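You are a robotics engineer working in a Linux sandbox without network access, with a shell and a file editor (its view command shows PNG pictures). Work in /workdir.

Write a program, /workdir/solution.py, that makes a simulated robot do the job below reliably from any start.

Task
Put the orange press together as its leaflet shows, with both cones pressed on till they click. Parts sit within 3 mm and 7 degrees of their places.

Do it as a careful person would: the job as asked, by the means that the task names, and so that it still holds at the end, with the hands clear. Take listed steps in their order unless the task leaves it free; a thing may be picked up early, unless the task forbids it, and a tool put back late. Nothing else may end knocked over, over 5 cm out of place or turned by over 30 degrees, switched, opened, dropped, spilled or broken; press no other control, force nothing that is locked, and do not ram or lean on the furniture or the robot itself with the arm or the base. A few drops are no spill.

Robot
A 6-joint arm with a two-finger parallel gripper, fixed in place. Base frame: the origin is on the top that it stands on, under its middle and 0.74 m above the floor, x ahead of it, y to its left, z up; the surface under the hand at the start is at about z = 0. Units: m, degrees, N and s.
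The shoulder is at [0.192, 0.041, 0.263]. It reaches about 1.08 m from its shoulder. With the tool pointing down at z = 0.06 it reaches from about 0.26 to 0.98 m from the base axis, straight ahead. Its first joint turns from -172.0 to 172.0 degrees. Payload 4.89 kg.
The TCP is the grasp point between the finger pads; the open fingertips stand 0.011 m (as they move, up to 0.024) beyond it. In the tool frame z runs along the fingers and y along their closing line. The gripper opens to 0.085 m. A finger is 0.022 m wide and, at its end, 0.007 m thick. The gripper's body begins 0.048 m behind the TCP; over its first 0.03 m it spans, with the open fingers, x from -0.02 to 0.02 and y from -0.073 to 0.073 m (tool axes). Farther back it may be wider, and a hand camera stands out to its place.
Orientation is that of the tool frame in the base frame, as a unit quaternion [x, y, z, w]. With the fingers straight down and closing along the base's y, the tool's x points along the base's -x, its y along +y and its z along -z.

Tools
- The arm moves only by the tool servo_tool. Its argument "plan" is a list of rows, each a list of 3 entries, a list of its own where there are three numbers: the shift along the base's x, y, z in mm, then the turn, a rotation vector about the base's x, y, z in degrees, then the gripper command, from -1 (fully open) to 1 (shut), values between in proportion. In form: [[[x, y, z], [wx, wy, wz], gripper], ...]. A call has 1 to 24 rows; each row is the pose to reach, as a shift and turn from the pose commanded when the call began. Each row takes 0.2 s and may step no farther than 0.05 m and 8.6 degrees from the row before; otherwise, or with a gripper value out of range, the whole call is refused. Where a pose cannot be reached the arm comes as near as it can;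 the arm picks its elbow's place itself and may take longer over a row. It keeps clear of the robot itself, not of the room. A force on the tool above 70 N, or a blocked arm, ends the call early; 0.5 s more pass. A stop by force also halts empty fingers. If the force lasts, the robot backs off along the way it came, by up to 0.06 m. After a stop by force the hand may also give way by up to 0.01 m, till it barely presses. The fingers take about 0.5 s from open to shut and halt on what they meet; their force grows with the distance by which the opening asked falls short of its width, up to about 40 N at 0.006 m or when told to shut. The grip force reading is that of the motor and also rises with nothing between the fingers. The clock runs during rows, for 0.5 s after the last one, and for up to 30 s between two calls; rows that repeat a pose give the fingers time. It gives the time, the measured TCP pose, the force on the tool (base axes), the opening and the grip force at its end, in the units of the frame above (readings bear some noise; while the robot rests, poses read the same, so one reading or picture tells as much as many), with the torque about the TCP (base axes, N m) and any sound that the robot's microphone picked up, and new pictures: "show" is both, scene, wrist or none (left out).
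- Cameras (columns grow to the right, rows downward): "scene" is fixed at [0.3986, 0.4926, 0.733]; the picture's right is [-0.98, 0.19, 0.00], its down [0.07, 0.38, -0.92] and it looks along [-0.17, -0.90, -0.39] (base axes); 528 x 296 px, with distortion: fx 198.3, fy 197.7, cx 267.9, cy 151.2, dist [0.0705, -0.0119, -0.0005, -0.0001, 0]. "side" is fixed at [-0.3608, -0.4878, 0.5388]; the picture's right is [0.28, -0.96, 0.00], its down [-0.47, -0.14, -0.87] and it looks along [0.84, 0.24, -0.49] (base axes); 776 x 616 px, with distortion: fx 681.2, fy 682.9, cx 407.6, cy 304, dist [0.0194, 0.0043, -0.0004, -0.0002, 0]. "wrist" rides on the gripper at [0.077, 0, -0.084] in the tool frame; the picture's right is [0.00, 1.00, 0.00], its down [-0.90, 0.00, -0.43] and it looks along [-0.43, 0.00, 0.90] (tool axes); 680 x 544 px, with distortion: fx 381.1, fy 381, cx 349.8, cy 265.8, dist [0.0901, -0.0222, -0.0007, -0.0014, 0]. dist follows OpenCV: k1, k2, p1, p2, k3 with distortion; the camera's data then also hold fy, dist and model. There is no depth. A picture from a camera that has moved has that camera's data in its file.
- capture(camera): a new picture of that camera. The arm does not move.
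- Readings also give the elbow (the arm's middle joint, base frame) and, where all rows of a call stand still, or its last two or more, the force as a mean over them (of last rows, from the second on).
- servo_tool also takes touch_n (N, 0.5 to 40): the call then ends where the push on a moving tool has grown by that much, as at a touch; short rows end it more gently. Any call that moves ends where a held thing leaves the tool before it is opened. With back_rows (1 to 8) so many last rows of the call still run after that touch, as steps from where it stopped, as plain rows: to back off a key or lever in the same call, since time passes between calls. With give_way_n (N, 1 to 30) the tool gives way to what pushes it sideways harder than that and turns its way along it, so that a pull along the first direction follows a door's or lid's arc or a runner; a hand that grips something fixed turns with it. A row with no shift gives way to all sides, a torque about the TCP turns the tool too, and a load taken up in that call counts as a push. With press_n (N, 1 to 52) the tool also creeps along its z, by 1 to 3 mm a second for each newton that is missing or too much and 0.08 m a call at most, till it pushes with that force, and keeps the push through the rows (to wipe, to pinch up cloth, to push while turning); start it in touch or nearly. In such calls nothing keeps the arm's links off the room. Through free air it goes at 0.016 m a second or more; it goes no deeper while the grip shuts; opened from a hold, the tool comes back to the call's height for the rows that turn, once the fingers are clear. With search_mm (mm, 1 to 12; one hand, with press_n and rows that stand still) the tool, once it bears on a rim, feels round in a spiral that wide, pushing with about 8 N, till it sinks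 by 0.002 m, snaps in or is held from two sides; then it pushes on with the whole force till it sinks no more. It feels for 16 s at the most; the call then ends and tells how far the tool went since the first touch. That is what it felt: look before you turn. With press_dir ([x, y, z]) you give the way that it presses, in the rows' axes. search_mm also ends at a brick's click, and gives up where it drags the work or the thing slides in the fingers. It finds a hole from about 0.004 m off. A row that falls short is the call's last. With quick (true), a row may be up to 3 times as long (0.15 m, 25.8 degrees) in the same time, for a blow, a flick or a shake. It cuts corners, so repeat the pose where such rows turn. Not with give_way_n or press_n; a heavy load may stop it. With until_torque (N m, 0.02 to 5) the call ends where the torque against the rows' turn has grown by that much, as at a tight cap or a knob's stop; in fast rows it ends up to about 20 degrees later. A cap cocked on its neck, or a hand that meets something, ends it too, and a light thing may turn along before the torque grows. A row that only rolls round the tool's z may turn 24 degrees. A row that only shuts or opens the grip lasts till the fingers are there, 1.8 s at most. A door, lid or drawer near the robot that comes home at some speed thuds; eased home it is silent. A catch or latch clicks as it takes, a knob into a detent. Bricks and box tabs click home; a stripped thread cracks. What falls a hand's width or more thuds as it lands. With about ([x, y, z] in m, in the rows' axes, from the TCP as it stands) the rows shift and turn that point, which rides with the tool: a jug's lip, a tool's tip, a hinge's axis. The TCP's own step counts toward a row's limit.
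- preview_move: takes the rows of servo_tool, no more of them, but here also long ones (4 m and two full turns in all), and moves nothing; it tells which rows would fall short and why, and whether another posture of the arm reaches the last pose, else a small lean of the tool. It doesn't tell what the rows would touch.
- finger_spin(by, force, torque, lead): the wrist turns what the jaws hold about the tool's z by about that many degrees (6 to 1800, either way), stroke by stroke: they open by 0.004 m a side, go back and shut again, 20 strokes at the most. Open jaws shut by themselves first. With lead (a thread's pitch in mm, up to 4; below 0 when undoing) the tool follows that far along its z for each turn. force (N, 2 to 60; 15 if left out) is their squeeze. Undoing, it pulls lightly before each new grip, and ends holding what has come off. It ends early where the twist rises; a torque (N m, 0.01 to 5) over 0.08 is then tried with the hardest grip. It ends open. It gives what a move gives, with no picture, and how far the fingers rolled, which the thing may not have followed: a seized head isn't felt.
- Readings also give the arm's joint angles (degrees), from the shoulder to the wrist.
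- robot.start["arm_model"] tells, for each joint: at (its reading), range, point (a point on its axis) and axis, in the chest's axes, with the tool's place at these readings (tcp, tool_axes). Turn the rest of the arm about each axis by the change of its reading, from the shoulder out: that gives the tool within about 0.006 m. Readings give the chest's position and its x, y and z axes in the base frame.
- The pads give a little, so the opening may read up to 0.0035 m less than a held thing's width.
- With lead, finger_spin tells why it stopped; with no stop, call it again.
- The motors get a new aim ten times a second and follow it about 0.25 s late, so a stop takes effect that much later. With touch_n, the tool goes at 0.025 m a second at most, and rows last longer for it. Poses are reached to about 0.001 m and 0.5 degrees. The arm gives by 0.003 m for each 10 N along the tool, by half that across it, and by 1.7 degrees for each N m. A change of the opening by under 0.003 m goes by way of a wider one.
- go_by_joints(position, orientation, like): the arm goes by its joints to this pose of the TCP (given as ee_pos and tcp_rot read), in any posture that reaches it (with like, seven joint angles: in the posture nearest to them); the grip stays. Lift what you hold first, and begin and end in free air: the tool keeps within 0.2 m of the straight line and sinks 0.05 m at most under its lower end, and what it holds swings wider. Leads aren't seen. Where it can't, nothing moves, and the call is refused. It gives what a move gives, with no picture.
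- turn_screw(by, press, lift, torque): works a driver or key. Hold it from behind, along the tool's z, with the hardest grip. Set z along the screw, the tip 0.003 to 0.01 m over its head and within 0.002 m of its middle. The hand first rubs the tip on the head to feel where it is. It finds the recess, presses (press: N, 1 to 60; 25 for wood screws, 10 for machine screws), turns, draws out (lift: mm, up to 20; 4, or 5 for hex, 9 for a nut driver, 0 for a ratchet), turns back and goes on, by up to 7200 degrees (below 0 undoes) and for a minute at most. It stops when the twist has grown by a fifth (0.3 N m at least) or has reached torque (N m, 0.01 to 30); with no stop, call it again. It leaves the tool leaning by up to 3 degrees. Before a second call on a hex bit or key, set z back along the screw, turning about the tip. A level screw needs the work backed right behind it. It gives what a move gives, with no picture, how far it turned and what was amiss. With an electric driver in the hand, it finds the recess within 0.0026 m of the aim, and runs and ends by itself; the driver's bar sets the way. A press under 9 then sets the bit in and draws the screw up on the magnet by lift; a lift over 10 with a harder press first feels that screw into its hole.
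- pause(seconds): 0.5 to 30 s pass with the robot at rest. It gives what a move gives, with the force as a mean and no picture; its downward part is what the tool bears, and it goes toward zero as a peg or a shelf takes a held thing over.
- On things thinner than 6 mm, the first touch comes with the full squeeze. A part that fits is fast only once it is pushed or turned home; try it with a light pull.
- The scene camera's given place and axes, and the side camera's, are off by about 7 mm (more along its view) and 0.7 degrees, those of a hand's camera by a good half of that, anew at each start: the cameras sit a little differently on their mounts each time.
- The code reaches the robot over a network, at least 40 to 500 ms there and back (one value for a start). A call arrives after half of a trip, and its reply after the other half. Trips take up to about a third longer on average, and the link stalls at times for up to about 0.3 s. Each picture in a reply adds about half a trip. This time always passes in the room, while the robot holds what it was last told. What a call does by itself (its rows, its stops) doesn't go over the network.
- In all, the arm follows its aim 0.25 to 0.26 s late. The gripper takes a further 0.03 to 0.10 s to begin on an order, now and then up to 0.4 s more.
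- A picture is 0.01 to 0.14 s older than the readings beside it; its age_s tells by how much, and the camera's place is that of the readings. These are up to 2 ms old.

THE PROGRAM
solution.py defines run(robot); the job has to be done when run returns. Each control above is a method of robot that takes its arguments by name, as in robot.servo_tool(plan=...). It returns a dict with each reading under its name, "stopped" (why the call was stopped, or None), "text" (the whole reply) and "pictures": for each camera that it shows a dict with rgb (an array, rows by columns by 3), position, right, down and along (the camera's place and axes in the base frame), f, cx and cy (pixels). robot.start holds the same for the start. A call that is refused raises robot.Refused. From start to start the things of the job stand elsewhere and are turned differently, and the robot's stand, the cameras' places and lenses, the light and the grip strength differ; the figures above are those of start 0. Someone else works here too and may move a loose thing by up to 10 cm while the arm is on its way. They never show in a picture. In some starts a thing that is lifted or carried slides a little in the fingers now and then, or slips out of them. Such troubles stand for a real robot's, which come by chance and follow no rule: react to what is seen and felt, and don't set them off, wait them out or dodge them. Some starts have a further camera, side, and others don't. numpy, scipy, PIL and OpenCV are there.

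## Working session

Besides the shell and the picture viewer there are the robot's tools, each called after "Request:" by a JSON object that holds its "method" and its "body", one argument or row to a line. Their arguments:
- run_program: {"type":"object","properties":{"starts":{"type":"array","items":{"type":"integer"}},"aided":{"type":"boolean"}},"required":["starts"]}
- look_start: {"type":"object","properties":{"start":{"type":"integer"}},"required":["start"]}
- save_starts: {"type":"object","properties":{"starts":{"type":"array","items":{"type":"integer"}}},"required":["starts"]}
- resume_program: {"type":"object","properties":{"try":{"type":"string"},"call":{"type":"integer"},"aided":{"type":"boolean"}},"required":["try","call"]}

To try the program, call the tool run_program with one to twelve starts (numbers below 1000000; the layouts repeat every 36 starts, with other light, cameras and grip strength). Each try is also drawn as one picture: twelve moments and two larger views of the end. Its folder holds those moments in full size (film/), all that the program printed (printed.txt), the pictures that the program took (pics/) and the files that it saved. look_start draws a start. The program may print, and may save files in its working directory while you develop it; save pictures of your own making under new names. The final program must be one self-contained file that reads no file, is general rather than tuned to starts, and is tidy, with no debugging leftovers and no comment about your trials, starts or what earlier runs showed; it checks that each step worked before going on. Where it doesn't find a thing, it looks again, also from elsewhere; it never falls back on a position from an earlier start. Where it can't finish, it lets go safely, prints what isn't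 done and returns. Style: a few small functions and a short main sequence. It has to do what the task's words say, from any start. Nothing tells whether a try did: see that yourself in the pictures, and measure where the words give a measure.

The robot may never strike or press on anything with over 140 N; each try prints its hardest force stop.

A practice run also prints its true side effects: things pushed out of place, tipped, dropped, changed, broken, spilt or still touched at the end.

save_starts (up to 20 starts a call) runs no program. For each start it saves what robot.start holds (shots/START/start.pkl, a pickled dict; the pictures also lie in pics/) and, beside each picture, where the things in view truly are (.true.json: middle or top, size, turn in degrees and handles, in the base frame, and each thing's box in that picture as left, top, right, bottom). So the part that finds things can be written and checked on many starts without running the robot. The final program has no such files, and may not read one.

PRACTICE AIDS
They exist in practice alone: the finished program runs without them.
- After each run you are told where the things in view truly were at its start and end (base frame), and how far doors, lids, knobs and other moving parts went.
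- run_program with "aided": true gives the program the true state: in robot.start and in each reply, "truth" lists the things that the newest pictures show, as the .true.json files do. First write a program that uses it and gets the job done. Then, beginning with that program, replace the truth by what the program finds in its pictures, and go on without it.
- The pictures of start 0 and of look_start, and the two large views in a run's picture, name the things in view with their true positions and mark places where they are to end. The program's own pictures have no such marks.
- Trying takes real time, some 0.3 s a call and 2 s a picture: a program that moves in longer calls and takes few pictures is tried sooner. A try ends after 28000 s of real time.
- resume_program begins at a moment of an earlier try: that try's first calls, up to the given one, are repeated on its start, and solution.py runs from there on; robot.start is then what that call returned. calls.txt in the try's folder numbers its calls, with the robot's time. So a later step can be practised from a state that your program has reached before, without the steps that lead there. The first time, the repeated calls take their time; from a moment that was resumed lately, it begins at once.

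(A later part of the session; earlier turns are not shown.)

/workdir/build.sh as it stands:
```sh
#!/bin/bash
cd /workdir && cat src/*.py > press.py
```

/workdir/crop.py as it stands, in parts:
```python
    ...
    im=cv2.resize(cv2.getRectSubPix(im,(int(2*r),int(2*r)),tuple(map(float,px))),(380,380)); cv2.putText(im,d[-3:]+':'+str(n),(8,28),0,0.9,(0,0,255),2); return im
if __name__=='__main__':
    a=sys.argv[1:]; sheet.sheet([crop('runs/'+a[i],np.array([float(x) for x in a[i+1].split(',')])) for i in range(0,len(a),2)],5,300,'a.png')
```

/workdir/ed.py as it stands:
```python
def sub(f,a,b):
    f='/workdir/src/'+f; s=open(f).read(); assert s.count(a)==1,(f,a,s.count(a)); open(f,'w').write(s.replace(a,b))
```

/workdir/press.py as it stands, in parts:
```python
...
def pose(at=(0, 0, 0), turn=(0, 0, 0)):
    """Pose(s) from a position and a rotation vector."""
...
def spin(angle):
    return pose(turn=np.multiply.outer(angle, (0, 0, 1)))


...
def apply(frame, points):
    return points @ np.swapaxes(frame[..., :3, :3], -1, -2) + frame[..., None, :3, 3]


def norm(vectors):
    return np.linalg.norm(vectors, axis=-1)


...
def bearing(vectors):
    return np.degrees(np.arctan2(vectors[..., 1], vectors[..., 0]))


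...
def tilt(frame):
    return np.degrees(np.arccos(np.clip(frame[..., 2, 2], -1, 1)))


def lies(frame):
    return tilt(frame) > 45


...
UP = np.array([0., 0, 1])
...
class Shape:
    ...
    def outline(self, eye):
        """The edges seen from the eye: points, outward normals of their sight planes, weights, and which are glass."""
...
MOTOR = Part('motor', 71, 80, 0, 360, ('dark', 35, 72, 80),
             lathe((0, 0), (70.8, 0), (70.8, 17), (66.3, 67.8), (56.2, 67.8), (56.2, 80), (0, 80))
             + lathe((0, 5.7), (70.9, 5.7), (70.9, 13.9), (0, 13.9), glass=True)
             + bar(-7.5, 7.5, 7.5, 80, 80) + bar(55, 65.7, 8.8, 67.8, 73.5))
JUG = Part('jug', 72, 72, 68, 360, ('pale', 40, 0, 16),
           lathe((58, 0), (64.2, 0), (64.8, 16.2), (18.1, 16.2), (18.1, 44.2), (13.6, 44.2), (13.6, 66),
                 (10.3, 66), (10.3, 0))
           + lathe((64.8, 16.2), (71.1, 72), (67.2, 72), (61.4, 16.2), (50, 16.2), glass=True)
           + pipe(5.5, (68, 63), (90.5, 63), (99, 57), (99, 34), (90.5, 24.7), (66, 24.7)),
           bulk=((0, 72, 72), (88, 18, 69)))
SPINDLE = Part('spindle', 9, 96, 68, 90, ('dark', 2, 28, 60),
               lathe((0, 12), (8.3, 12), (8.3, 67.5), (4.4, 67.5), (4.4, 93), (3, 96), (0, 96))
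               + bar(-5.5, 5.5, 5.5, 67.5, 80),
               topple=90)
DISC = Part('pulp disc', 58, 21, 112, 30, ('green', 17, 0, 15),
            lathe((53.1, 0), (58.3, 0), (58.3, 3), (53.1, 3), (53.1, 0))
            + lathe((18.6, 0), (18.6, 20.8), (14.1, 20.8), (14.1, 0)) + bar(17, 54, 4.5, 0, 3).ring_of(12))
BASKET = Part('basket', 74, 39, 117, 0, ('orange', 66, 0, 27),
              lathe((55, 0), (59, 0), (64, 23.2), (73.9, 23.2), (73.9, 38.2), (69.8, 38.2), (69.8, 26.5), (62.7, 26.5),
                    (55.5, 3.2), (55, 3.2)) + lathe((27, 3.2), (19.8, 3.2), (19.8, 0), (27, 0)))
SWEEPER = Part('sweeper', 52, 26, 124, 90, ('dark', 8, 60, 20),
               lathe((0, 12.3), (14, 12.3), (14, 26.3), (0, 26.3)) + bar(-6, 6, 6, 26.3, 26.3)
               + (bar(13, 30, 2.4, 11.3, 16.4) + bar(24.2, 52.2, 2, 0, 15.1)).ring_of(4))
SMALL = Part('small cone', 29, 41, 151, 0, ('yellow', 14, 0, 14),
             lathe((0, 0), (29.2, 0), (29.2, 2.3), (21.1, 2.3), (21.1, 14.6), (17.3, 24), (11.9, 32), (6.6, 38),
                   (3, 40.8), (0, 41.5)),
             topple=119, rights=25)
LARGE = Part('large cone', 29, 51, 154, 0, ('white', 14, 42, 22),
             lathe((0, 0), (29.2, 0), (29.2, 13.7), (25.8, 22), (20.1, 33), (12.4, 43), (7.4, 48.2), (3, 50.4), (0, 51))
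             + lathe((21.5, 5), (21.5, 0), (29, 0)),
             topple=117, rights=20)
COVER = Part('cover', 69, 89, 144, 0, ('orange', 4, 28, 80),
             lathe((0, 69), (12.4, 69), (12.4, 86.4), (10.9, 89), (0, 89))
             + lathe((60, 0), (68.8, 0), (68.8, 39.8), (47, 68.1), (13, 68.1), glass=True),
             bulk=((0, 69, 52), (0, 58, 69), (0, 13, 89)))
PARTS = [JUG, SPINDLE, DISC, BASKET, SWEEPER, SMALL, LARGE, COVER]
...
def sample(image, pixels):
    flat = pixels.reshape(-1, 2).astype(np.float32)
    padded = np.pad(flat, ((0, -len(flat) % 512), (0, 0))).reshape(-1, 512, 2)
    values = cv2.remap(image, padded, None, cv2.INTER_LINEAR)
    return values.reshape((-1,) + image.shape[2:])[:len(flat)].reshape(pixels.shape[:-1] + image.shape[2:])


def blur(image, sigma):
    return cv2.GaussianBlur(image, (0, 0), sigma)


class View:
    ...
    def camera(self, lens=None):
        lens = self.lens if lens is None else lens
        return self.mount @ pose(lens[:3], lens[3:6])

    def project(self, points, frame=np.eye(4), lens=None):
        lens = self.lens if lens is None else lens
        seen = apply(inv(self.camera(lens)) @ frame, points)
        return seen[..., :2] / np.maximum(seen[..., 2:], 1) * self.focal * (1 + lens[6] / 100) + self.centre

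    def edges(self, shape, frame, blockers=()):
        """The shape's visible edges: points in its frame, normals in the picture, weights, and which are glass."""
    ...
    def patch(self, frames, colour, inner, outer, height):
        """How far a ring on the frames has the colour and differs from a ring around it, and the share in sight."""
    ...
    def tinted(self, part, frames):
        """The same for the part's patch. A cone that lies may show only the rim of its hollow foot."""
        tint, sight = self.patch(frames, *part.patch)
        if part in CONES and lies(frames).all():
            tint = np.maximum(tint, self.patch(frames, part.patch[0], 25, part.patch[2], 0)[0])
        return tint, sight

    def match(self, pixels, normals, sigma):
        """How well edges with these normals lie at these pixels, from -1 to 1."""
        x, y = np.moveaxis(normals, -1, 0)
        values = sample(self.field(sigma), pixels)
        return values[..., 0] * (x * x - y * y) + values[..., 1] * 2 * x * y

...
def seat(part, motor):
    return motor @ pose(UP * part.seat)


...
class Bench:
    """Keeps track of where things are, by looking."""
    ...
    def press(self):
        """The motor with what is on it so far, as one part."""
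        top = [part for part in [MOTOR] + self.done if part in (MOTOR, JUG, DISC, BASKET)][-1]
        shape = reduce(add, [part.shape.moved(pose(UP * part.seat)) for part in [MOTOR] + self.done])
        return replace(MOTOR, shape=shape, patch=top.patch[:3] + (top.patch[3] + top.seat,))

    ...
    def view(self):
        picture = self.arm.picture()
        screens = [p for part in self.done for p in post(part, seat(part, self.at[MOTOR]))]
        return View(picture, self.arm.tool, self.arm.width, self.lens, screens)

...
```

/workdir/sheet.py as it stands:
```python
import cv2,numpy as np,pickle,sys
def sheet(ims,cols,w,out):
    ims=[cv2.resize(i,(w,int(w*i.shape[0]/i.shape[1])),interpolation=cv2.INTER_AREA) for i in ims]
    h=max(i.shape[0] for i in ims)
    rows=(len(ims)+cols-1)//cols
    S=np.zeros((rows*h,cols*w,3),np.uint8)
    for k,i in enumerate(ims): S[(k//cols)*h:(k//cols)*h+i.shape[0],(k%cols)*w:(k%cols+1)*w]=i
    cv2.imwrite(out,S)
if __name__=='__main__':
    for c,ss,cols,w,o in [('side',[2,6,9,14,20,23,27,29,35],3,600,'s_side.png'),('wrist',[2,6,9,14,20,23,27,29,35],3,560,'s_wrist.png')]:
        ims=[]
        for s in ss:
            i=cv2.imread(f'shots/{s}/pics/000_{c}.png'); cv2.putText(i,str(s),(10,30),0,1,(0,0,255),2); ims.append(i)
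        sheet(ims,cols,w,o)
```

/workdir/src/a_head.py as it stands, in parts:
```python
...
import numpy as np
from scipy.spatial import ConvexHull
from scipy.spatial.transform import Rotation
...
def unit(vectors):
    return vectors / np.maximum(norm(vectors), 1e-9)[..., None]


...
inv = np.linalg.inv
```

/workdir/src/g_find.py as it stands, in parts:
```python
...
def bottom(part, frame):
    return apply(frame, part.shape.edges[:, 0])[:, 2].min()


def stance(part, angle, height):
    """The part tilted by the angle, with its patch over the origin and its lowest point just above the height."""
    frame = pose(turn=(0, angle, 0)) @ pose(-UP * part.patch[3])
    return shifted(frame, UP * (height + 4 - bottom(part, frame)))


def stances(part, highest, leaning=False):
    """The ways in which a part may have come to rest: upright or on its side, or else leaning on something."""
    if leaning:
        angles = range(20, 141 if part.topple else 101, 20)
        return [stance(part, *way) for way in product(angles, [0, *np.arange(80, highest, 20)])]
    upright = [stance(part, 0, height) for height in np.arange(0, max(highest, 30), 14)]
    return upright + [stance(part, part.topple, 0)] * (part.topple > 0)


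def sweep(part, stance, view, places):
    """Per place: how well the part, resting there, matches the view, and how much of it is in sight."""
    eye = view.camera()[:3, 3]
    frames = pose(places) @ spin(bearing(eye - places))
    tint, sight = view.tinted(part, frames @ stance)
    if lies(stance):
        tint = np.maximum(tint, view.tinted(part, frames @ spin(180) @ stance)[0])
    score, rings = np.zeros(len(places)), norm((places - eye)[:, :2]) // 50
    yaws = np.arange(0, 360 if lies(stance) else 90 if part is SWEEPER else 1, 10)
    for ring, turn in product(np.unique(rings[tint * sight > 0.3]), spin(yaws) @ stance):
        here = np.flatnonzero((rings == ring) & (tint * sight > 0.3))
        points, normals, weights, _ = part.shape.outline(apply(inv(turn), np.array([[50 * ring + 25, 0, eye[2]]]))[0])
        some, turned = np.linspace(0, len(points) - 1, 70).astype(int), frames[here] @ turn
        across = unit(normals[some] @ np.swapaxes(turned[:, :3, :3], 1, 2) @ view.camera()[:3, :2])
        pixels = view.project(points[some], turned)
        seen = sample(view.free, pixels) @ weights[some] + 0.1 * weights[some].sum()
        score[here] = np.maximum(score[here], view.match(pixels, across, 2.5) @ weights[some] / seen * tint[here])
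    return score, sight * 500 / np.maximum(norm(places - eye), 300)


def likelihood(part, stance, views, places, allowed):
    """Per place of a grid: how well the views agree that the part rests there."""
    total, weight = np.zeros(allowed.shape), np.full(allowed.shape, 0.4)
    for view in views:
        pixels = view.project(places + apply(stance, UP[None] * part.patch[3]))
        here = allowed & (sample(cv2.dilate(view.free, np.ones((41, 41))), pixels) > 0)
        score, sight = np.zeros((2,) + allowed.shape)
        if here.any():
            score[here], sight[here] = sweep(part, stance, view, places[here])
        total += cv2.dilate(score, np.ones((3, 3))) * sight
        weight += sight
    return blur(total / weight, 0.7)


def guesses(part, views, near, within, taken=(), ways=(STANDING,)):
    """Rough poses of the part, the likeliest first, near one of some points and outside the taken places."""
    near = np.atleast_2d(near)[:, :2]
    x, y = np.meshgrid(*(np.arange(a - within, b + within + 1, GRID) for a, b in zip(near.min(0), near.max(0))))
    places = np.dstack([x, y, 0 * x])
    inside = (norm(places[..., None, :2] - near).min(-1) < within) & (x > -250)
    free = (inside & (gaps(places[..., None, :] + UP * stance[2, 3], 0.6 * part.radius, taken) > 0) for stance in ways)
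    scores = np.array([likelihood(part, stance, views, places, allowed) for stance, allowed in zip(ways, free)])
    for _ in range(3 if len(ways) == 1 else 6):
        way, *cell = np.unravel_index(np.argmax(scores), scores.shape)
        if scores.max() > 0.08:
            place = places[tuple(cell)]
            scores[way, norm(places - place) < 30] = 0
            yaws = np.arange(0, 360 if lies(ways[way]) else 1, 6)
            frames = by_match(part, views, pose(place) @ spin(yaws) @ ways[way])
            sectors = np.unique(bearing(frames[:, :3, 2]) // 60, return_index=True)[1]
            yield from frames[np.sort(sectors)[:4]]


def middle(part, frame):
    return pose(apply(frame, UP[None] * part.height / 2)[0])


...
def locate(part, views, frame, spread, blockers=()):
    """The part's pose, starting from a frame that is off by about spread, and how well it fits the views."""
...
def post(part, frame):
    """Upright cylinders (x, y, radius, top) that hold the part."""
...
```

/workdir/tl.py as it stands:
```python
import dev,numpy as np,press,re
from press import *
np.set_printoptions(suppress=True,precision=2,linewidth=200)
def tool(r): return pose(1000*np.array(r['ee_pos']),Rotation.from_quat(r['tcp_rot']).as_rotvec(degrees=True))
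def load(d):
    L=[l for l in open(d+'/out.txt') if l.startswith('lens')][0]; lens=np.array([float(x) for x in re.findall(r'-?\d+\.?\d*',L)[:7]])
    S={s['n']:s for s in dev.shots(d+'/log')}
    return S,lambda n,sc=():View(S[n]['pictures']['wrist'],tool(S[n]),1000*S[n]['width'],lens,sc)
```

```bash
cd /workdir && cat > /tmp/e1.py <<'EOF'
import sys,re; sys.path.insert(0,'/workdir')
from ed import sub
f='g_find.py'
sub(f,'''def sweep(part, stance, view, places):
    """Per place: how well the part, resting there, matches the view, and how much of it is in sight."""
    eye = view.camera()[:3, 3]
    frames = pose(places) @ spin(bearing(eye - places))
    tint, sight = view.tinted(part, frames @ stance)
    if lies(stance):
        tint = np.maximum(tint, view.tinted(part, frames @ spin(180) @ stance)[0])
    score, rings = np.zeros(len(places)), norm((places - eye)[:, :2]) // 50
    yaws = np.arange(0, 360 if lies(stance) else 90 if part is SWEEPER else 1, 10)
    for ring, turn in product(np.unique(rings[tint * sight > 0.3]), spin(yaws) @ stance):
''','''def sweep(part, rest, view, places):
    """Per place: how well the part, resting there, matches the view, and how much of it is in sight."""
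    eye = view.camera()[:3, 3]
    frames = pose(places) @ spin(bearing(eye - places))
    turns = spin(np.arange(0, 360 if tilt(rest) > 10 else 90 if part is SWEEPER else 1, 10)) @ rest
    tint, sight = np.max([view.tinted(part, frames @ turn) for turn in turns[::9]], axis=0)
    score, rings = np.zeros(len(places)), norm((places - eye)[:, :2]) // 50
    for ring, turn in product(np.unique(rings[tint * sight > 0.3]), turns):
''')
sub(f,'''def likelihood(part, stance, views, places, allowed):''','''def likelihood(part, rest, views, places, allowed):''')
sub(f,'''apply(stance, UP[None] * part.patch[3]))''','''apply(rest, UP[None] * part.patch[3]))''')
sub(f,'''sweep(part, stance, view, places[here])''','''sweep(part, rest, view, places[here])''')
sub(f,'''UP * stance[2, 3], 0.6 * part.radius, taken) > 0) for stance in ways)''','''UP * rest[2, 3], 0.6 * part.radius, taken) > 0) for rest in ways)''')
sub(f,'''likelihood(part, stance, views, places, allowed) for stance, allowed in''','''likelihood(part, rest, views, places, allowed) for rest, allowed in''')
sub(f,'''360 if lies(ways[way]) else 1, 6)''','''360 if tilt(ways[way]) > 10 else 1, 6)''')
EOF
python3 /tmp/e1.py && ./build.sh && cat > t16.py <<'EOF'
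"""t16.py run part x y z: leaning search in the four logged views nearest to the point (last tag)."""
from tl import *
import sys,time
N={'motor':MOTOR,'jug':JUG,'spindle':SPINDLE,'disc':DISC,'basket':BASKET,'sweeper':SWEEPER,'small':SMALL,'large':LARGE,'cover':COVER}
def setup(d,part):
    S,V=load(d); L=[l for l in open(d+'/out.txt') if l.startswith('lens')][-1]; v=[float(x) for x in re.findall(r'-?\d+\.?\d*',L)]
    class A: pass
    b=Bench(A()); b.at[MOTOR]=pose(v[7:10])@spin(v[10]); b.done=PARTS[:PARTS.index(part)]
    sc=[p for q in b.done for p in post(q, seat(q, b.at[MOTOR]))]; bl=[(b.press().shape,b.at[MOTOR])]
    return S,(lambda n:V(n,sc)),b,bl
if __name__=='__main__':
    d='runs/'+sys.argv[1]; part=N[sys.argv[2]]; p=np.array([float(x) for x in sys.argv[3].split(',')])
    S,V,b,bl=setup(d,part); ns=[n for n in S if S[n]['tag']==part.name]; print(ns, b.at[MOTOR][:3,3])
    for n in ns: v=V(n); print(n,v.project(p[None])[0].round(),norm(v.camera()[:3,3]-p).round(),end='; ')
EOF
export OMP_NUM_THREADS=1; python3 t16.py 037_start180 basket 439,-403,68; echo; python3 t16.py 037_start181 jug 503,-189,56; echo;  python3 t16.py 037_start182 jug 559,-256,79
```

```text
[252, 255, 258, 273, 276, 279, 282, 285, 289, 291, 293, 295, 297, 299, 301, 303, 305, 307, 309, 311, 313, 315, 317, 319, 321, 323, 325, 327, 329, 331, 333, 335, 337] [ 530.2 -334.6    0. ]
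252 [608. 121.] 170.0; 255 [480. 359.] 253.0; 258 [884. 268.] 224.0; 273 [549.  82.] 206.0; 276 [463. 306.] 278.0; 279 [469. 148.] 306.0; 282 [433. 302.] 367.0; 285 [297. 333.] 362.0; 289 [261. 105.] 291.0; 291 [585. 372.] 423.0; 293 [279. 412.] 384.0; 295 [-28. 302.] 479.0; 297 [-261.   36.] 631.0; 299 [-362. -342.] 784.0; 301 [-296. -801.] 904.0; 303 [-168576. -271852.] 900.0; 305 [-207655. -203959.] 776.0; 307 [-2076. -1376.] 622.0; 309 [-165.  -21.] 457.0; 311 [274. 123.] 358.0; 313 [626.  81.] 395.0; 315 [751. 259.] 496.0; 317 [559. 379.] 411.0; 319 [245. 409.] 389.0; 321 [-46. 279.] 491.0; 323 [-287.    9.] 650.0; 325 [-357. -392.] 798.0; 327 [-207985. -209820.] 791.0; 329 [-3019. -2030.] 637.0; 331 [-224.  -70.] 472.0; 333 [236. 119.] 356.0; 335 [581.  95.] 384.0; 337 [ 943. -129.] 461.0; 
[39, 42, 45, 57, 60, 63, 66, 69, 73, 76, 78, 80, 82, 84, 86, 88, 90, 92, 94, 96, 98, 100, 102, 104, 106, 108, 110, 112, 114, 116, 118, 120, 122] [ 536.3 -343.7    0. ]
39 [-835. -333.] 289.0; 42 [ 22383. -45675.] 236.0; 45 [ -502. -1576.] 265.0; 57 [-497. -269.] 317.0; 60 [ 1577. -2671.] 267.0; 63 [-76. -10.] 372.0; 66 [ 599. -352.] 323.0; 69 [642. 303.] 448.0; 73 [177. 434.] 469.0; 76 [753. 171.] 485.0; 78 [502. 322.] 370.0; 80 [223. 331.] 363.0; 82 [-39. 199.] 471.0; 84 [-224.  -72.] 617.0; 86 [-292. -441.] 756.0; 88 [-178181. -217587.] 758.0; 90 [-16210. -14325.] 613.0; 92 [-388. -310.] 456.0; 94 [186.   3.] 333.0; 96 [559. -14.] 343.0; 98 [1207. -405.] 470.0; 100 [872.  11.] 577.0; 102 [728. 193.] 473.0; 104 [475. 328.] 363.0; 106 [197. 323.] 371.0; 108 [-61. 175.] 483.0; 110 [-244. -102.] 632.0; 112 [-178292. -159383.] 629.0; 114 [-488. -397.] 470.0; 116 [146. -13.] 342.0; 118 [516.  -2.] 334.0; 120 [1089. -320.] 455.0; 122 [ 3561. -2511.] 565.0; 
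[39, 42, 45, 57, 60, 63, 66, 69, 73, 75, 77, 79, 81, 83, 85, 87, 89, 91, 93, 95, 97, 99, 101, 103, 105, 107, 109, 111, 113, 115, 117, 119, 121] [ 534.  -342.1    0. ]
39 [294. 386.] 237.0; 42 [ 93. 236.] 179.0; 45 [321. 502.] 208.0; 57 [301. 326.] 261.0; 60 [137. 178.] 209.0; 63 [311. 326.] 343.0; 66 [212. 213.] 296.0; 69 [363.  82.] 255.0; 73 [465. 281.] 322.0; 75 [823. 264.] 492.0; 77 [497. 427.] 368.0; 79 [158. 412.] 384.0; 81 [-160.  227.] 512.0; 83 [-372. -119.] 676.0; 85 [-460. -604.] 823.0; 87 [-203862. -226455.] 832.0; 89 [-207259. -151558.] 676.0; 91 [-523. -225.] 500.0; 93 [136. 106.] 356.0; 95 [508. 121.] 342.0; 97 [1107. -138.] 473.0; 99 [989.  81.] 588.0; 101 [795. 291.] 475.0; 103 [467. 430.] 365.0; 105 [117. 400.] 392.0; 107 [-179.  199.] 528.0; 109 [-397. -161.] 693.0; 111 [-210275. -158941.] 694.0; 113 [-664. -309.] 519.0; 115 [90. 94.] 364.0; 117 [474. 126.] 333.0; 119 [1015.  -77.] 459.0; 121 [ 2656. -1229.] 571.0; 
```

```bash
cd /workdir && cat > t17.py <<'EOF'
from t16 import *
import sheet
d='runs/'+sys.argv[1]; part=N[sys.argv[2]]; p=np.array([float(x) for x in sys.argv[3].split(',')]); ns=[int(x) for x in sys.argv[4].split(',')]
S,V,b,bl=setup(d,part); views=[V(n) for n in ns]; m=b.at[MOTOR][:3,3]
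t=time.time(); ways=stances(part,b.press().patch[3]+30,True)
G=list(guesses(part,views,m,90+part.radius*1.3,[(*m[:2],71,45)],ways)); print(len(ways),len(G),'t',round(time.time()-t))
ims=[]; R=[]
for g in G:
    f,q=locate(part,views,g,np.array([8,8,8,10,10,12.]),bl); R.append((q,f)); print(middle(part,g)[:3,3].round(),tilt(g).round(),bearing(g[:3,2]).round(),'->',middle(part,f)[:3,3].round(),tilt(f).round(),bearing(f[:3,2]).round(),round(q,2))
print('t',round(time.time()-t)); f=max(R,key=lambda r:r[0])[1]
for n,v in zip(ns,views):
    im=np.clip(v.image*110,0,255).astype(np.uint8)[:,:,::-1].copy()
    for q in v.project(v.edges(part.shape,f,bl)[0],f): cv2.circle(im,tuple(q.round().astype(int)),1,(0,0,255),-1)
    ims.append(im)
sheet.sheet(ims,4,400,'a.png')
EOF
export OMP_NUM_THREADS=1; python3 t17.py 037_start180 basket 439,-403,68 276,279,282,285
```

```text
25 24 t 66
[ 435. -403.   66.] 60.0 -150.0 -> [ 439. -404.   67.] 55.0 -144.0 0.55
[ 431. -412.   66.] 60.0 108.0 -> [ 437. -414.   49.] 39.0 111.0 0.22
[ 432. -400.   66.] 60.0 -114.0 -> [ 439. -404.   67.] 55.0 -144.0 0.55
[ 433. -411.   66.] 60.0 126.0 -> [ 434. -417.   55.] 42.0 118.0 0.22
[ 418. -409.   80.] 100.0 30.0 -> [ 426. -416.   65.] 111.0 37.0 0.36
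[ 417. -405.   80.] 100.0 -6.0 -> [ 429. -412.   75.] 128.0 33.0 0.34
[ 421. -413.   80.] 100.0 66.0 -> [ 426. -418.   65.] 110.0 40.0 0.37
[ 423. -398.   80.] 100.0 -84.0 -> [ 438. -401.   69.] 114.0 -98.0 0.22
[ 436. -415.   57.] 40.0 120.0 -> [ 442. -412.   43.] 39.0 110.0 0.23
[ 437. -415.   57.] 40.0 126.0 -> [ 435. -416.   53.] 39.0 121.0 0.23
[ 438. -408.   57.] 40.0 -138.0 -> [ 439. -404.   67.] 55.0 -144.0 0.55
[ 439. -411.   57.] 40.0 180.0 -> [ 439. -404.   67.] 55.0 -144.0 0.56
[ 434. -406.   76.] 80.0 -138.0 -> [ 439. -404.   67.] 55.0 -144.0 0.55
[ 426. -418.   76.] 80.0 66.0 -> [ 434. -432.   49.] 88.0 62.0 0.24
[ 432. -404.   76.] 80.0 -114.0 -> [ 439. -404.   67.] 55.0 -144.0 0.56
[ 434. -416.   76.] 80.0 132.0 -> [ 435. -415.   65.] 64.0 115.0 0.19
[ 435. -413.   43.] 20.0 108.0 -> [ 441. -413.   36.] 35.0 82.0 0.23
[ 436. -413.   43.] 20.0 126.0 -> [ 445. -410.   34.] 16.0 109.0 0.25
[ 433. -413.   43.] 20.0 60.0 -> [ 442. -414.   35.] 34.0 84.0 0.22
[ 436. -409.   43.] 20.0 -126.0 -> [ 439. -404.   67.] 55.0 -144.0 0.56
[ 442. -438.   80.] 100.0 78.0 -> [ 445. -437.   62.] 110.0 68.0 0.27
[ 440. -437.   80.] 100.0 60.0 -> [ 432. -416.   68.] 121.0 38.0 0.36
[ 442. -424.   80.] 100.0 -72.0 -> [ 437. -426.   57.] 96.0 -92.0 0.2
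[ 440. -424.   80.] 100.0 -60.0 -> [ 430. -419.   83.] 90.0 -55.0 0.17
t 78
```

View /workdir/a.png

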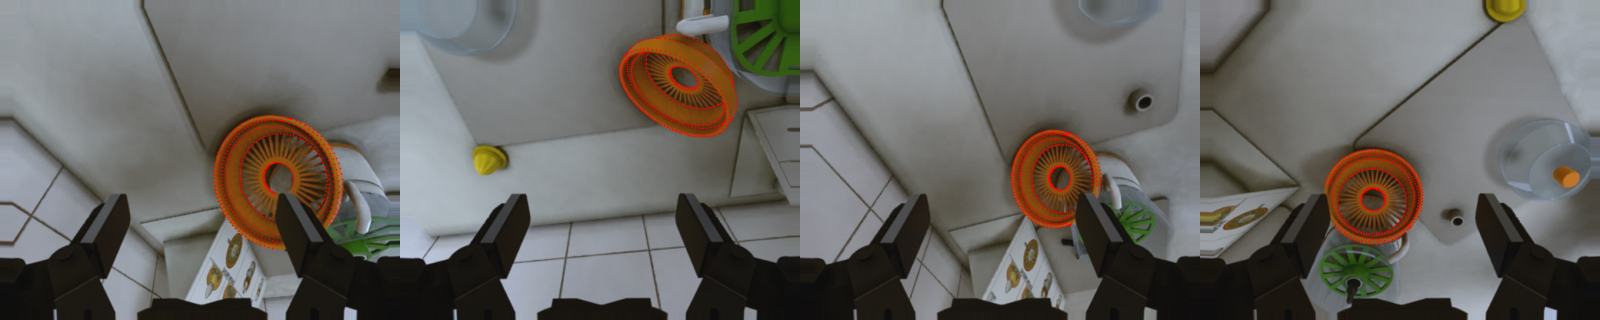

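```bash
cd /workdir && export OMP_NUM_THREADS=1; sed -i 's/,90+part.radius\*1.3,/,210,/' t17.py; python3 t17.py 037_start181 jug 503,-189,56 69,73,78,80 | sort -k12 | tail -30; cp a.png p0.png;  python3 t17.py 037_start182 jug 559,-256,79 63,66,69,73; python3 -c "
import cv2,numpy as np; cv2.imwrite('a.png',np.vstack([cv2.imread('p0.png'),cv2.imread('a.png')]))"
```

```text
15 24 t 78
t 89
[ 657. -481.   60.] 20.0 -84.0 -> [ 653. -491.   59.] 10.0 -83.0 0.13
[ 660. -479.   60.] 20.0 -54.0 -> [ 654. -491.   60.] 11.0 -69.0 0.13
[ 715. -392.  107.] 80.0 -108.0 -> [ 726. -381.  113.] 126.0 -114.0 0.17
[ 711. -391.  107.] 80.0 -120.0 -> [ 719. -387.  105.] 131.0 -120.0 0.14
[ 653. -480.   60.] 20.0 -120.0 -> [ 653. -490.   55.] 15.0 -82.0 0.18
[ 730. -385.  140.] 20.0 -60.0 -> [ 729. -381.  132.] 28.0 -71.0 0.21
[ 726. -386.  140.] 20.0 -90.0 -> [ 729. -380.  132.] 28.0 -72.0 0.21
[ 732. -375.  140.] 20.0 30.0 -> [ 731. -374.  128.] 33.0 27.0 0.15
[ 662. -470.   60.] 20.0 30.0 -> [ 659. -482.   63.] 37.0 44.0 0.1
[ 681. -447.   76.] 40.0 -90.0 -> [ 676. -446.   71.] 40.0 -106.0 0.22
[ 689. -393.   76.] 40.0 126.0 -> [ 707. -418.   80.] 40.0 105.0 0.13
[ 703. -415.   76.] 40.0 -60.0 -> [ 697. -424.   79.] 42.0 -91.0 0.21
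[ 698. -416.   76.] 40.0 -84.0 -> [ 699. -415.   82.] 43.0 -92.0 0.34
[ 679. -421.   76.] 40.0 102.0 -> [ 701. -416.   84.] 46.0 49.0 0.19
[ 726. -372.  140.] 20.0 90.0 -> [ 723. -365.  136.] 46.0 76.0 0.16
[ 694. -435.   76.] 40.0 -6.0 -> [ 694. -430.   76.] 48.0 -2.0 0.15
[ 692. -427.   76.] 40.0 30.0 -> [ 699. -414.   83.] 49.0 42.0 0.19
[ 690. -393.   76.] 40.0 120.0 -> [ 679. -393.   99.] 51.0 111.0 0.18
[ 683. -444.   96.] 60.0 -120.0 -> [ 689. -449.   97.] 58.0 -105.0 0.21
[ 688. -446.   96.] 60.0 -102.0 -> [ 691. -448.   99.] 58.0 -109.0 0.29
[ 703. -416.   96.] 60.0 48.0 -> [ 706. -406.   98.] 58.0 47.0 0.17
[ 731. -357.  107.] 80.0 60.0 -> [ 729. -372.  124.] 60.0 52.0 0.11
[ 674. -425.   96.] 60.0 168.0 -> [ 663. -426.   99.] 62.0 169.0 0.06
[ 729. -356.  107.] 80.0 66.0 -> [ 725. -353.   99.] 79.0 70.0 0.1
15 24 t 119
[ 640. -484.   60.] 20.0 -78.0 -> [ 645. -487.   60.] 20.0 -91.0 0.21
[ 642. -483.   60.] 20.0 -60.0 -> [ 645. -493.   55.] 19.0 -85.0 0.24
[ 638. -470.   60.] 20.0 96.0 -> [ 639. -481.   61.] 25.0 67.0 0.17
[ 636. -483.   60.] 20.0 -120.0 -> [ 645. -487.   61.] 20.0 -98.0 0.18
[ 599. -325.  176.] 60.0 90.0 -> [ 597. -332.  180.] 33.0 96.0 0.15
[ 609. -328.  176.] 60.0 54.0 -> [ 606. -332.  179.] 54.0 49.0 0.15
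[ 584. -333.  176.] 60.0 150.0 -> [ 575. -330.  185.] 49.0 143.0 0.16
[ 582. -342.  176.] 60.0 180.0 -> [ 588. -337.  179.] 65.0 -174.0 0.13
[ 665. -325.  176.] 40.0 -84.0 -> [ 666. -324.  183.] 49.0 -85.0 0.15
[ 652. -317.  176.] 40.0 -156.0 -> [ 654. -305.  176.] 50.0 -175.0 0.13
[ 652. -308.  176.] 40.0 162.0 -> [ 655. -303.  176.] 50.0 -175.0 0.12
[ 659. -300.  176.] 40.0 114.0 -> [ 659. -298.  175.] 44.0 133.0 0.13
[ 696. -325.  156.] 40.0 -102.0 -> [ 706. -332.  145.] 35.0 -80.0 0.13
[ 686. -315.  156.] 40.0 -168.0 -> [ 675. -313.  158.] 44.0 169.0 0.14
[ 686. -312.  156.] 40.0 180.0 -> [ 681. -312.  153.] 47.0 -180.0 0.13
[ 707. -323.  156.] 40.0 -54.0 -> [ 703. -328.  149.] 31.0 -70.0 0.1
[ 507. -479.   60.] 20.0 -108.0 -> [ 508. -484.   69.] 21.0 -91.0 0.16
[ 506. -478.   60.] 20.0 -120.0 -> [ 505. -479.   68.] 27.0 -106.0 0.16
[ 504. -467.   60.] 20.0 132.0 -> [ 516. -491.   62.] 35.0 88.0 0.17
[ 514. -468.   60.] 20.0 42.0 -> [ 517. -481.   58.] 45.0 87.0 0.19
[ 508. -495.   60.] 20.0 102.0 -> [ 514. -509.   54.] 33.0 112.0 0.2
[ 512. -508.   60.] 20.0 -60.0 -> [ 504. -506.   57.] 21.0 -91.0 0.16
[ 509. -509.   60.] 20.0 -90.0 -> [ 507. -496.   62.] 26.0 -96.0 0.24
[ 506. -508.   60.] 20.0 -120.0 -> [ 507. -497.   61.] 26.0 -97.0 0.24
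t 143
```

View /workdir/a.png

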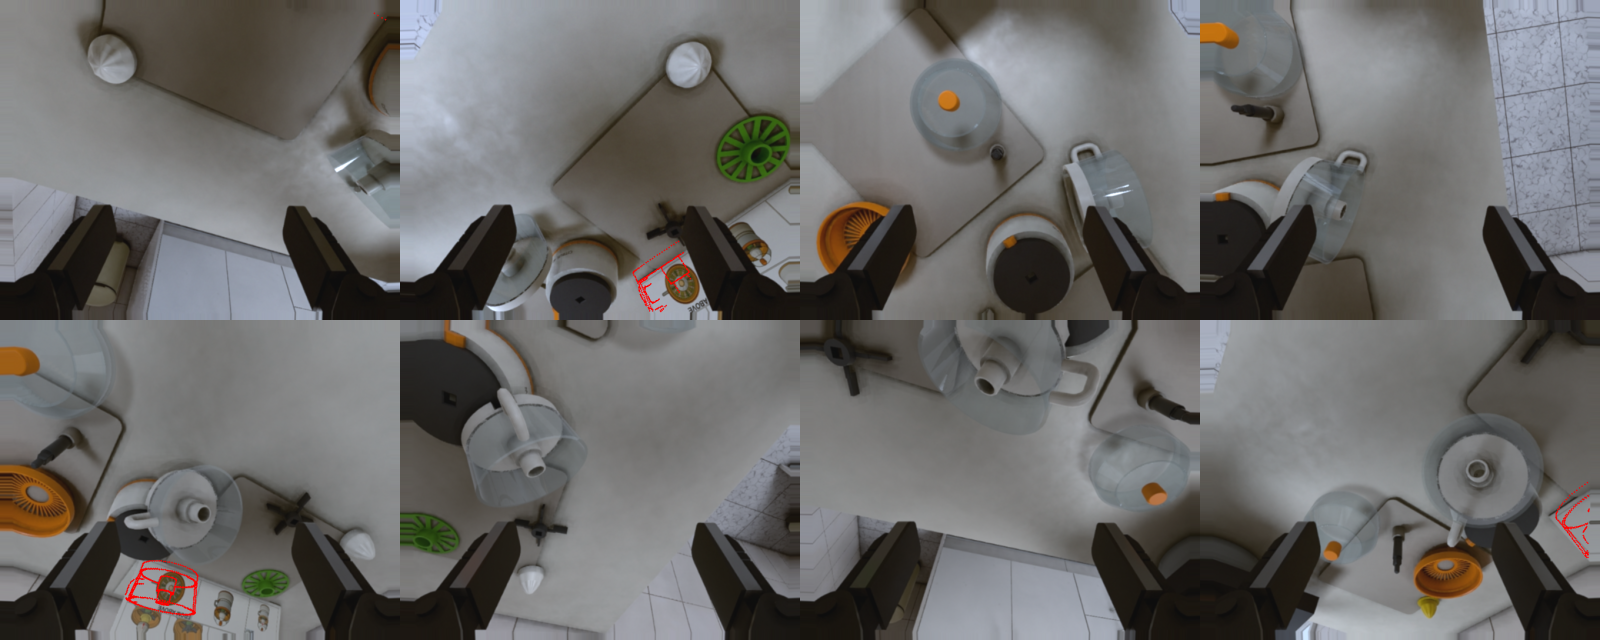

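```bash
cd /workdir && export OMP_NUM_THREADS=1; cat > t18.py <<'EOF'
from t16 import *
import sheet
d='runs/'+sys.argv[1]; part=N[sys.argv[2]]; p=np.array([float(x) for x in sys.argv[3].split(',')]); ns=[int(x) for x in sys.argv[4].split(',')]
S,V,b,bl=setup(d,part); views=[V(n) for n in ns]; m=b.at[MOTOR][:3,3]; R=[]
for a in range(20,111,15):
  for dh in (-30,0,30):
    g=pose(p)@spin(bearing(p-m)+dh)@pose(turn=(0,a,0))@pose(-UP*part.height/2)
    f,q=locate(part,views,g,np.array([12,12,12,10,10,12.]),bl); R.append((q,f))
R.sort(key=lambda r:-r[0])
for q,f in R[:6]: print(middle(part,f)[:3,3].round(),tilt(f).round(),bearing(f[:3,2]).round(),round(q,2),'bottom',round(bottom(part,f)),[np.round(v.tinted(part,f),2) for v in views])
f=R[0][1]; c=apply(f,UP[None]*part.patch[3])[0]
x,y=np.meshgrid(c[0]+np.arange(-30,31,5.),c[1]+np.arange(-30,31,5.)); P=np.dstack([x,y,0*x])
for a in range(10,111,10): print(a,likelihood(part,stance(part,a,0),views,P,np.ones(x.shape,bool)).max().round(2),end='; ')
ims=[]
for n,v in zip(ns,views):
    im=np.clip(v.image*110,0,255).astype(np.uint8)[:,:,::-1].copy()
    for q in v.project(v.edges(part.shape,f,bl)[0],f): cv2.circle(im,tuple(q.round().astype(int)),1,(0,0,255),-1)
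    ims.append(im)
sheet.sheet(ims,4,400,'a.png')
EOF
python3 t18.py 037_start181 jug 503,-189,70 78,80,104,106; echo; cp a.png p0.png;  python3 t18.py 037_start182 jug 559,-256,79 63,66,69,73; python3 -c "
import cv2,numpy as np; cv2.imwrite('a.png',np.vstack([cv2.imread('p0.png'),cv2.imread('a.png')]))"
```

```text
[ 515. -198.   68.] 85.0 64.0 0.46 bottom -1 [array([1. , 0.5], dtype=float32), array([1. , 0.5], dtype=float32), array([1., 1.], dtype=float32), array([1.  , 0.62], dtype=float32)]
[ 515. -198.   68.] 85.0 64.0 0.46 bottom -1 [array([1. , 0.5], dtype=float32), array([1. , 0.5], dtype=float32), array([1., 1.], dtype=float32), array([1.  , 0.62], dtype=float32)]
[ 536. -198.   52.] 54.0 124.0 0.15 bottom -32 [array([0.33, 0.38], dtype=float32), array([1.  , 0.62], dtype=float32), array([1. , 0.5], dtype=float32), array([0.8 , 0.62], dtype=float32)]
[ 529. -187.   62.] 53.0 73.0 0.15 bottom -12 [array([1.  , 0.38], dtype=float32), array([1.  , 0.62], dtype=float32), array([1.  , 0.62], dtype=float32), array([1.  , 0.75], dtype=float32)]
[ 515. -173.   81.] 79.0 100.0 0.15 bottom 2 [array([1.  , 0.42], dtype=float32), array([1.  , 0.75], dtype=float32), array([1. , 0.5], dtype=float32), array([1.  , 0.62], dtype=float32)]
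[ 521. -190.   63.] 39.0 92.0 0.15 bottom -6 [array([0.8 , 0.62], dtype=float32), array([1.  , 0.62], dtype=float32), array([1.  , 0.62], dtype=float32), array([1.  , 0.75], dtype=float32)]
10 0.11; 20 0.22; 30 0.18; 40 0.19; 50 0.2; 60 0.2; 70 0.21; 80 0.2; 90 0.26; 100 0.24; 110 0.23; 
[ 575. -253.   71.] 46.0 69.0 0.47 bottom -1 [array([1., 1.], dtype=float32), array([1., 1.], dtype=float32), array([1.  , 0.62], dtype=float32), array([1., 1.], dtype=float32)]
[ 575. -253.   71.] 46.0 69.0 0.47 bottom -1 [array([1., 1.], dtype=float32), array([1., 1.], dtype=float32), array([1.  , 0.62], dtype=float32), array([1., 1.], dtype=float32)]
[ 575. -253.   71.] 46.0 69.0 0.47 bottom -1 [array([1., 1.], dtype=float32), array([1., 1.], dtype=float32), array([1.  , 0.62], dtype=float32), array([1., 1.], dtype=float32)]
[ 575. -253.   71.] 46.0 69.0 0.47 bottom -1 [array([1., 1.], dtype=float32), array([1., 1.], dtype=float32), array([1.  , 0.62], dtype=float32), array([1., 1.], dtype=float32)]
[ 575. -253.   71.] 46.0 69.0 0.47 bottom -1 [array([1., 1.], dtype=float32), array([1., 1.], dtype=float32), array([1.  , 0.62], dtype=float32), array([1., 1.], dtype=float32)]
[ 575. -253.   71.] 46.0 69.0 0.47 bottom -1 [array([1., 1.], dtype=float32), array([1., 1.], dtype=float32), array([1.  , 0.62], dtype=float32), array([1., 1.], dtype=float32)]
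10 0.18; 20 0.26; 30 0.28; 40 0.32; 50 0.27; 60 0.21; 70 0.19; 80 0.2; 90 0.18; 100 0.21; 110 0.23; 
```

View /workdir/a.png

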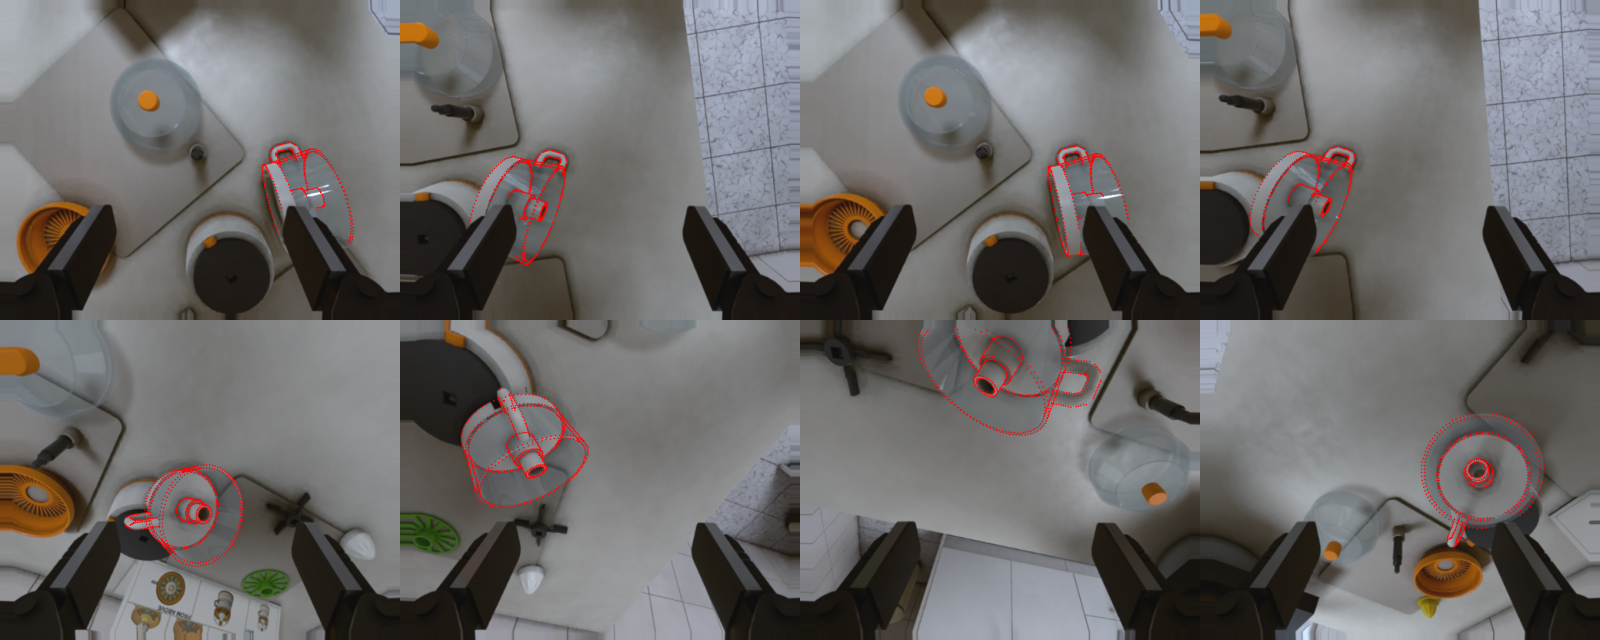

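```bash
cd /workdir && cat > /tmp/e1.py <<'EOF'
import sys,re; sys.path.insert(0,'/workdir')
from ed import sub
f='g_find.py'
s=open('/workdir/src/'+f).read()
a=s.index('def sweep('); b=s.index('def guesses(')
s=s[:a]+'''def yaws(part, rest):
    """The turns about the vertical at which the part, resting so, looks different."""
    return spin(np.arange(0, 360 if tilt(rest) > 10 else 90 if part is SWEEPER else 1, 10))


def sweep(part, rest, view, places):
    """How well the part, resting so, matches the view per place and yaw, and per place how much of it is in sight."""
    eye, turns = view.camera()[:3, 3], yaws(part, rest) @ rest
    frames, facing = pose(places) @ spin(bearing(eye - places)), np.round(bearing(eye - places) / 10).astype(int)
    tint, sight = np.max([view.tinted(part, frames @ turn) for turn in turns[::9]], axis=0)
    score, rings = np.zeros((len(places), len(turns))), norm((places - eye)[:, :2]) // 50
    for ring, (k, turn) in product(np.unique(rings[tint * sight > 0.3]), enumerate(turns)):
        here = np.flatnonzero((rings == ring) & (tint * sight > 0.3))
        points, normals, weights, _ = part.shape.outline(apply(inv(turn), np.array([[50 * ring + 25, 0, eye[2]]]))[0])
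        some, turned = np.linspace(0, len(points) - 1, 70).astype(int), frames[here] @ turn
        across = unit(normals[some] @ np.swapaxes(turned[:, :3, :3], 1, 2) @ view.camera()[:3, :2])
        pixels = view.project(points[some], turned)
        seen = sample(view.free, pixels) @ weights[some] + 0.1 * weights[some].sum()
        score[here, (facing[here] + k) % len(turns)] = view.match(pixels, across, 2.5) @ weights[some] / seen
    return score.clip(0) * tint[:, None], sight * 500 / np.maximum(norm(places - eye), 300)


def likelihood(part, rest, views, places, allowed):
    """Per place of a grid: how well the views agree that the part rests there."""
    total, weight = np.zeros(allowed.shape + (len(yaws(part, rest)),)), np.full(allowed.shape, 0.4)
    for view in views:
        pixels = view.project(places + apply(rest, UP[None] * part.patch[3]))
        here = allowed & (sample(cv2.dilate(view.free, np.ones((41, 41))), pixels) > 0)
        score, sight = np.zeros(total.shape), np.zeros(allowed.shape)
        if here.any():
            score[here], sight[here] = sweep(part, rest, view, places[here])
        total += maximum_filter(score, (3, 3, 1)) * sight[..., None]
        weight += sight
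    return blur(total.max(-1) / weight, 0.7)


'''+s[b:]
open('/workdir/src/'+f,'w').write(s)
sub(f,'''    frame = pose(turn=(0, angle, 0)) @ pose(-UP * part.patch[3])''','''    frame = pose(turn=(0, -angle, 0)) @ pose(-UP * part.patch[3])''')
sub('a_head.py','from scipy.spatial import ConvexHull','from scipy.ndimage import maximum_filter\nfrom scipy.spatial import ConvexHull')
sub(f,'range(20, 141 if part.topple else 101, 20)','range(15, 136 if part.topple else 91, 15)')
EOF
python3 /tmp/e1.py && ./build.sh; export OMP_NUM_THREADS=1; (python3 t17.py 037_start181 jug 503,-189,56 69,73,78,80 | sort -k1 | cut -c1-90 > o1.txt &  python3 t17.py 037_start182 jug 559,-256,79 63,66,69,73 > o2.txt; wait); cat o1.txt o2.txt
```

```text
18 24 t 115
[ 575. -465.   67.] 30.0 66.0 -> [ 578. -464.   64.] 45.0 60.0 0.15
[ 576. -482.   67.] 30.0 -60.0 -> [ 575. -471.   65.] 11.0 -13.0 0.16
[ 577. -482.   67.] 30.0 -54.0 -> [ 572. -467.   55.] 17.0 -91.0 0.19
[ 578. -466.   67.] 30.0 48.0 -> [ 578. -465.   64.] 45.0 60.0 0.14
[ 668. -474.   78.] 60.0 -120.0 -> [ 669. -476.   71.] 59.0 -104.0 0.27
[ 669. -475.   78.] 60.0 -114.0 -> [ 669. -476.   71.] 58.0 -105.0 0.18
[ 675. -453.   75.] 45.0 -96.0 -> [ 670. -454.   57.] 40.0 -90.0 0.29
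[ 681. -395.   75.] 90.0 138.0 -> [ 674. -398.   95.] 71.0 156.0 0.13
[ 682. -426.   75.] 45.0 66.0 -> [ 697. -417.   81.] 46.0 43.0 0.19
[ 682. -442.   78.] 60.0 72.0 -> [ 675. -452.   70.] 94.0 55.0 0.13
[ 686. -426.   75.] 90.0 -120.0 -> [ 690. -425.   73.] 130.0 -121.0 0.23
[ 687. -362.  155.] 15.0 -144.0 -> [ 687. -362.  145.] 24.0 -126.0 0.21
[ 688. -430.   75.] 45.0 36.0 -> [ 695. -419.   78.] 46.0 42.0 0.18
[ 688. -446.   78.] 60.0 48.0 -> [ 685. -436.   70.] 63.0 50.0 0.2
[ 689. -426.   75.] 45.0 -120.0 -> [ 686. -440.   77.] 40.0 -105.0 0.18
[ 690. -364.  155.] 15.0 -108.0 -> [ 685. -365.  143.] 21.0 -117.0 0.18
[ 690. -428.   75.] 90.0 -108.0 -> [ 692. -427.   76.] 124.0 -114.0 0.23
[ 690. -439.   75.] 45.0 -0.0 -> [ 693. -431.   76.] 43.0 -5.0 0.17
[ 693. -354.  155.] 15.0 66.0 -> [ 691. -362.  153.] 27.0 59.0 0.16
[ 694. -355.  155.] 15.0 54.0 -> [ 689. -357.  170.] 37.0 51.0 0.1
[ 695. -428.   75.] 45.0 -96.0 -> [ 680. -441.   75.] 40.0 -105.0 0.22
[ 710. -409.   75.] 45.0 18.0 -> [ 700. -413.   84.] 48.0 43.0 0.2
[ 710. -415.   75.] 45.0 -6.0 -> [ 698. -426.   82.] 47.0 -1.0 0.15
[ 714. -419.   75.] 90.0 -30.0 -> [ 710. -415.   85.] 104.0 -20.0 0.17
t 128
18 24 t 170
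[ 603. -393.  155.] 90.0 -18.0 -> [ 603. -405.  152.] 92.0 -14.0 0.26
[ 574. -370.  155.] 90.0 120.0 -> [ 570. -361.  161.] 80.0 120.0 0.15
[ 596. -371.  155.] 90.0 54.0 -> [ 597. -376.  155.] 89.0 55.0 0.12
[ 588. -368.  155.] 90.0 78.0 -> [ 593. -365.  149.] 83.0 85.0 0.19
[ 641. -481.   75.] 75.0 -84.0 -> [ 636. -469.   73.] 81.0 -75.0 0.34
[ 629. -445.   75.] 75.0 120.0 -> [ 625. -445.   82.] 93.0 114.0 0.18
[ 631. -444.   75.] 75.0 114.0 -> [ 627. -446.   79.] 92.0 108.0 0.17
[ 620. -462.   75.] 75.0 180.0 -> [ 619. -475.   97.] 87.0 178.0 0.22
[ 657. -370.  158.] 60.0 174.0 -> [ 661. -372.  171.] 82.0 179.0 0.13
[ 683. -387.  158.] 60.0 -60.0 -> [ 691. -399.  148.] 70.0 -66.0 0.3
[ 657. -372.  158.] 60.0 180.0 -> [ 661. -372.  171.] 82.0 179.0 0.13
[ 684. -386.  158.] 60.0 -54.0 -> [ 691. -396.  147.] 59.0 -67.0 0.34
[ 597. -325.  178.] 60.0 96.0 -> [ 596. -328.  185.] 51.0 97.0 0.14
[ 582. -342.  178.] 60.0 180.0 -> [ 588. -336.  180.] 65.0 -174.0 0.14
[ 583. -347.  178.] 60.0 -162.0 -> [ 586. -360.  186.] 86.0 176.0 0.17
[ 609. -328.  178.] 60.0 54.0 -> [ 606. -333.  179.] 54.0 49.0 0.14
[ 691. -388.  155.] 45.0 102.0 -> [ 695. -391.  155.] 53.0 118.0 0.16
[ 687. -390.  155.] 45.0 120.0 -> [ 694. -391.  153.] 51.0 119.0 0.17
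[ 701. -390.  155.] 45.0 60.0 -> [ 685. -391.  157.] 48.0 79.0 0.18
[ 700. -415.  155.] 45.0 -66.0 -> [ 711. -417.  133.] 60.0 -66.0 0.29
[ 602. -333.  175.] 75.0 96.0 -> [ 597. -333.  188.] 75.0 92.0 0.16
[ 606. -371.  175.] 75.0 -84.0 -> [ 604. -375.  170.] 73.0 -76.0 0.32
[ 585. -352.  175.] 75.0 180.0 -> [ 577. -367.  178.] 86.0 172.0 0.21
[ 585. -354.  175.] 75.0 -174.0 -> [ 577. -367.  179.] 86.0 173.0 0.21
t 187
```

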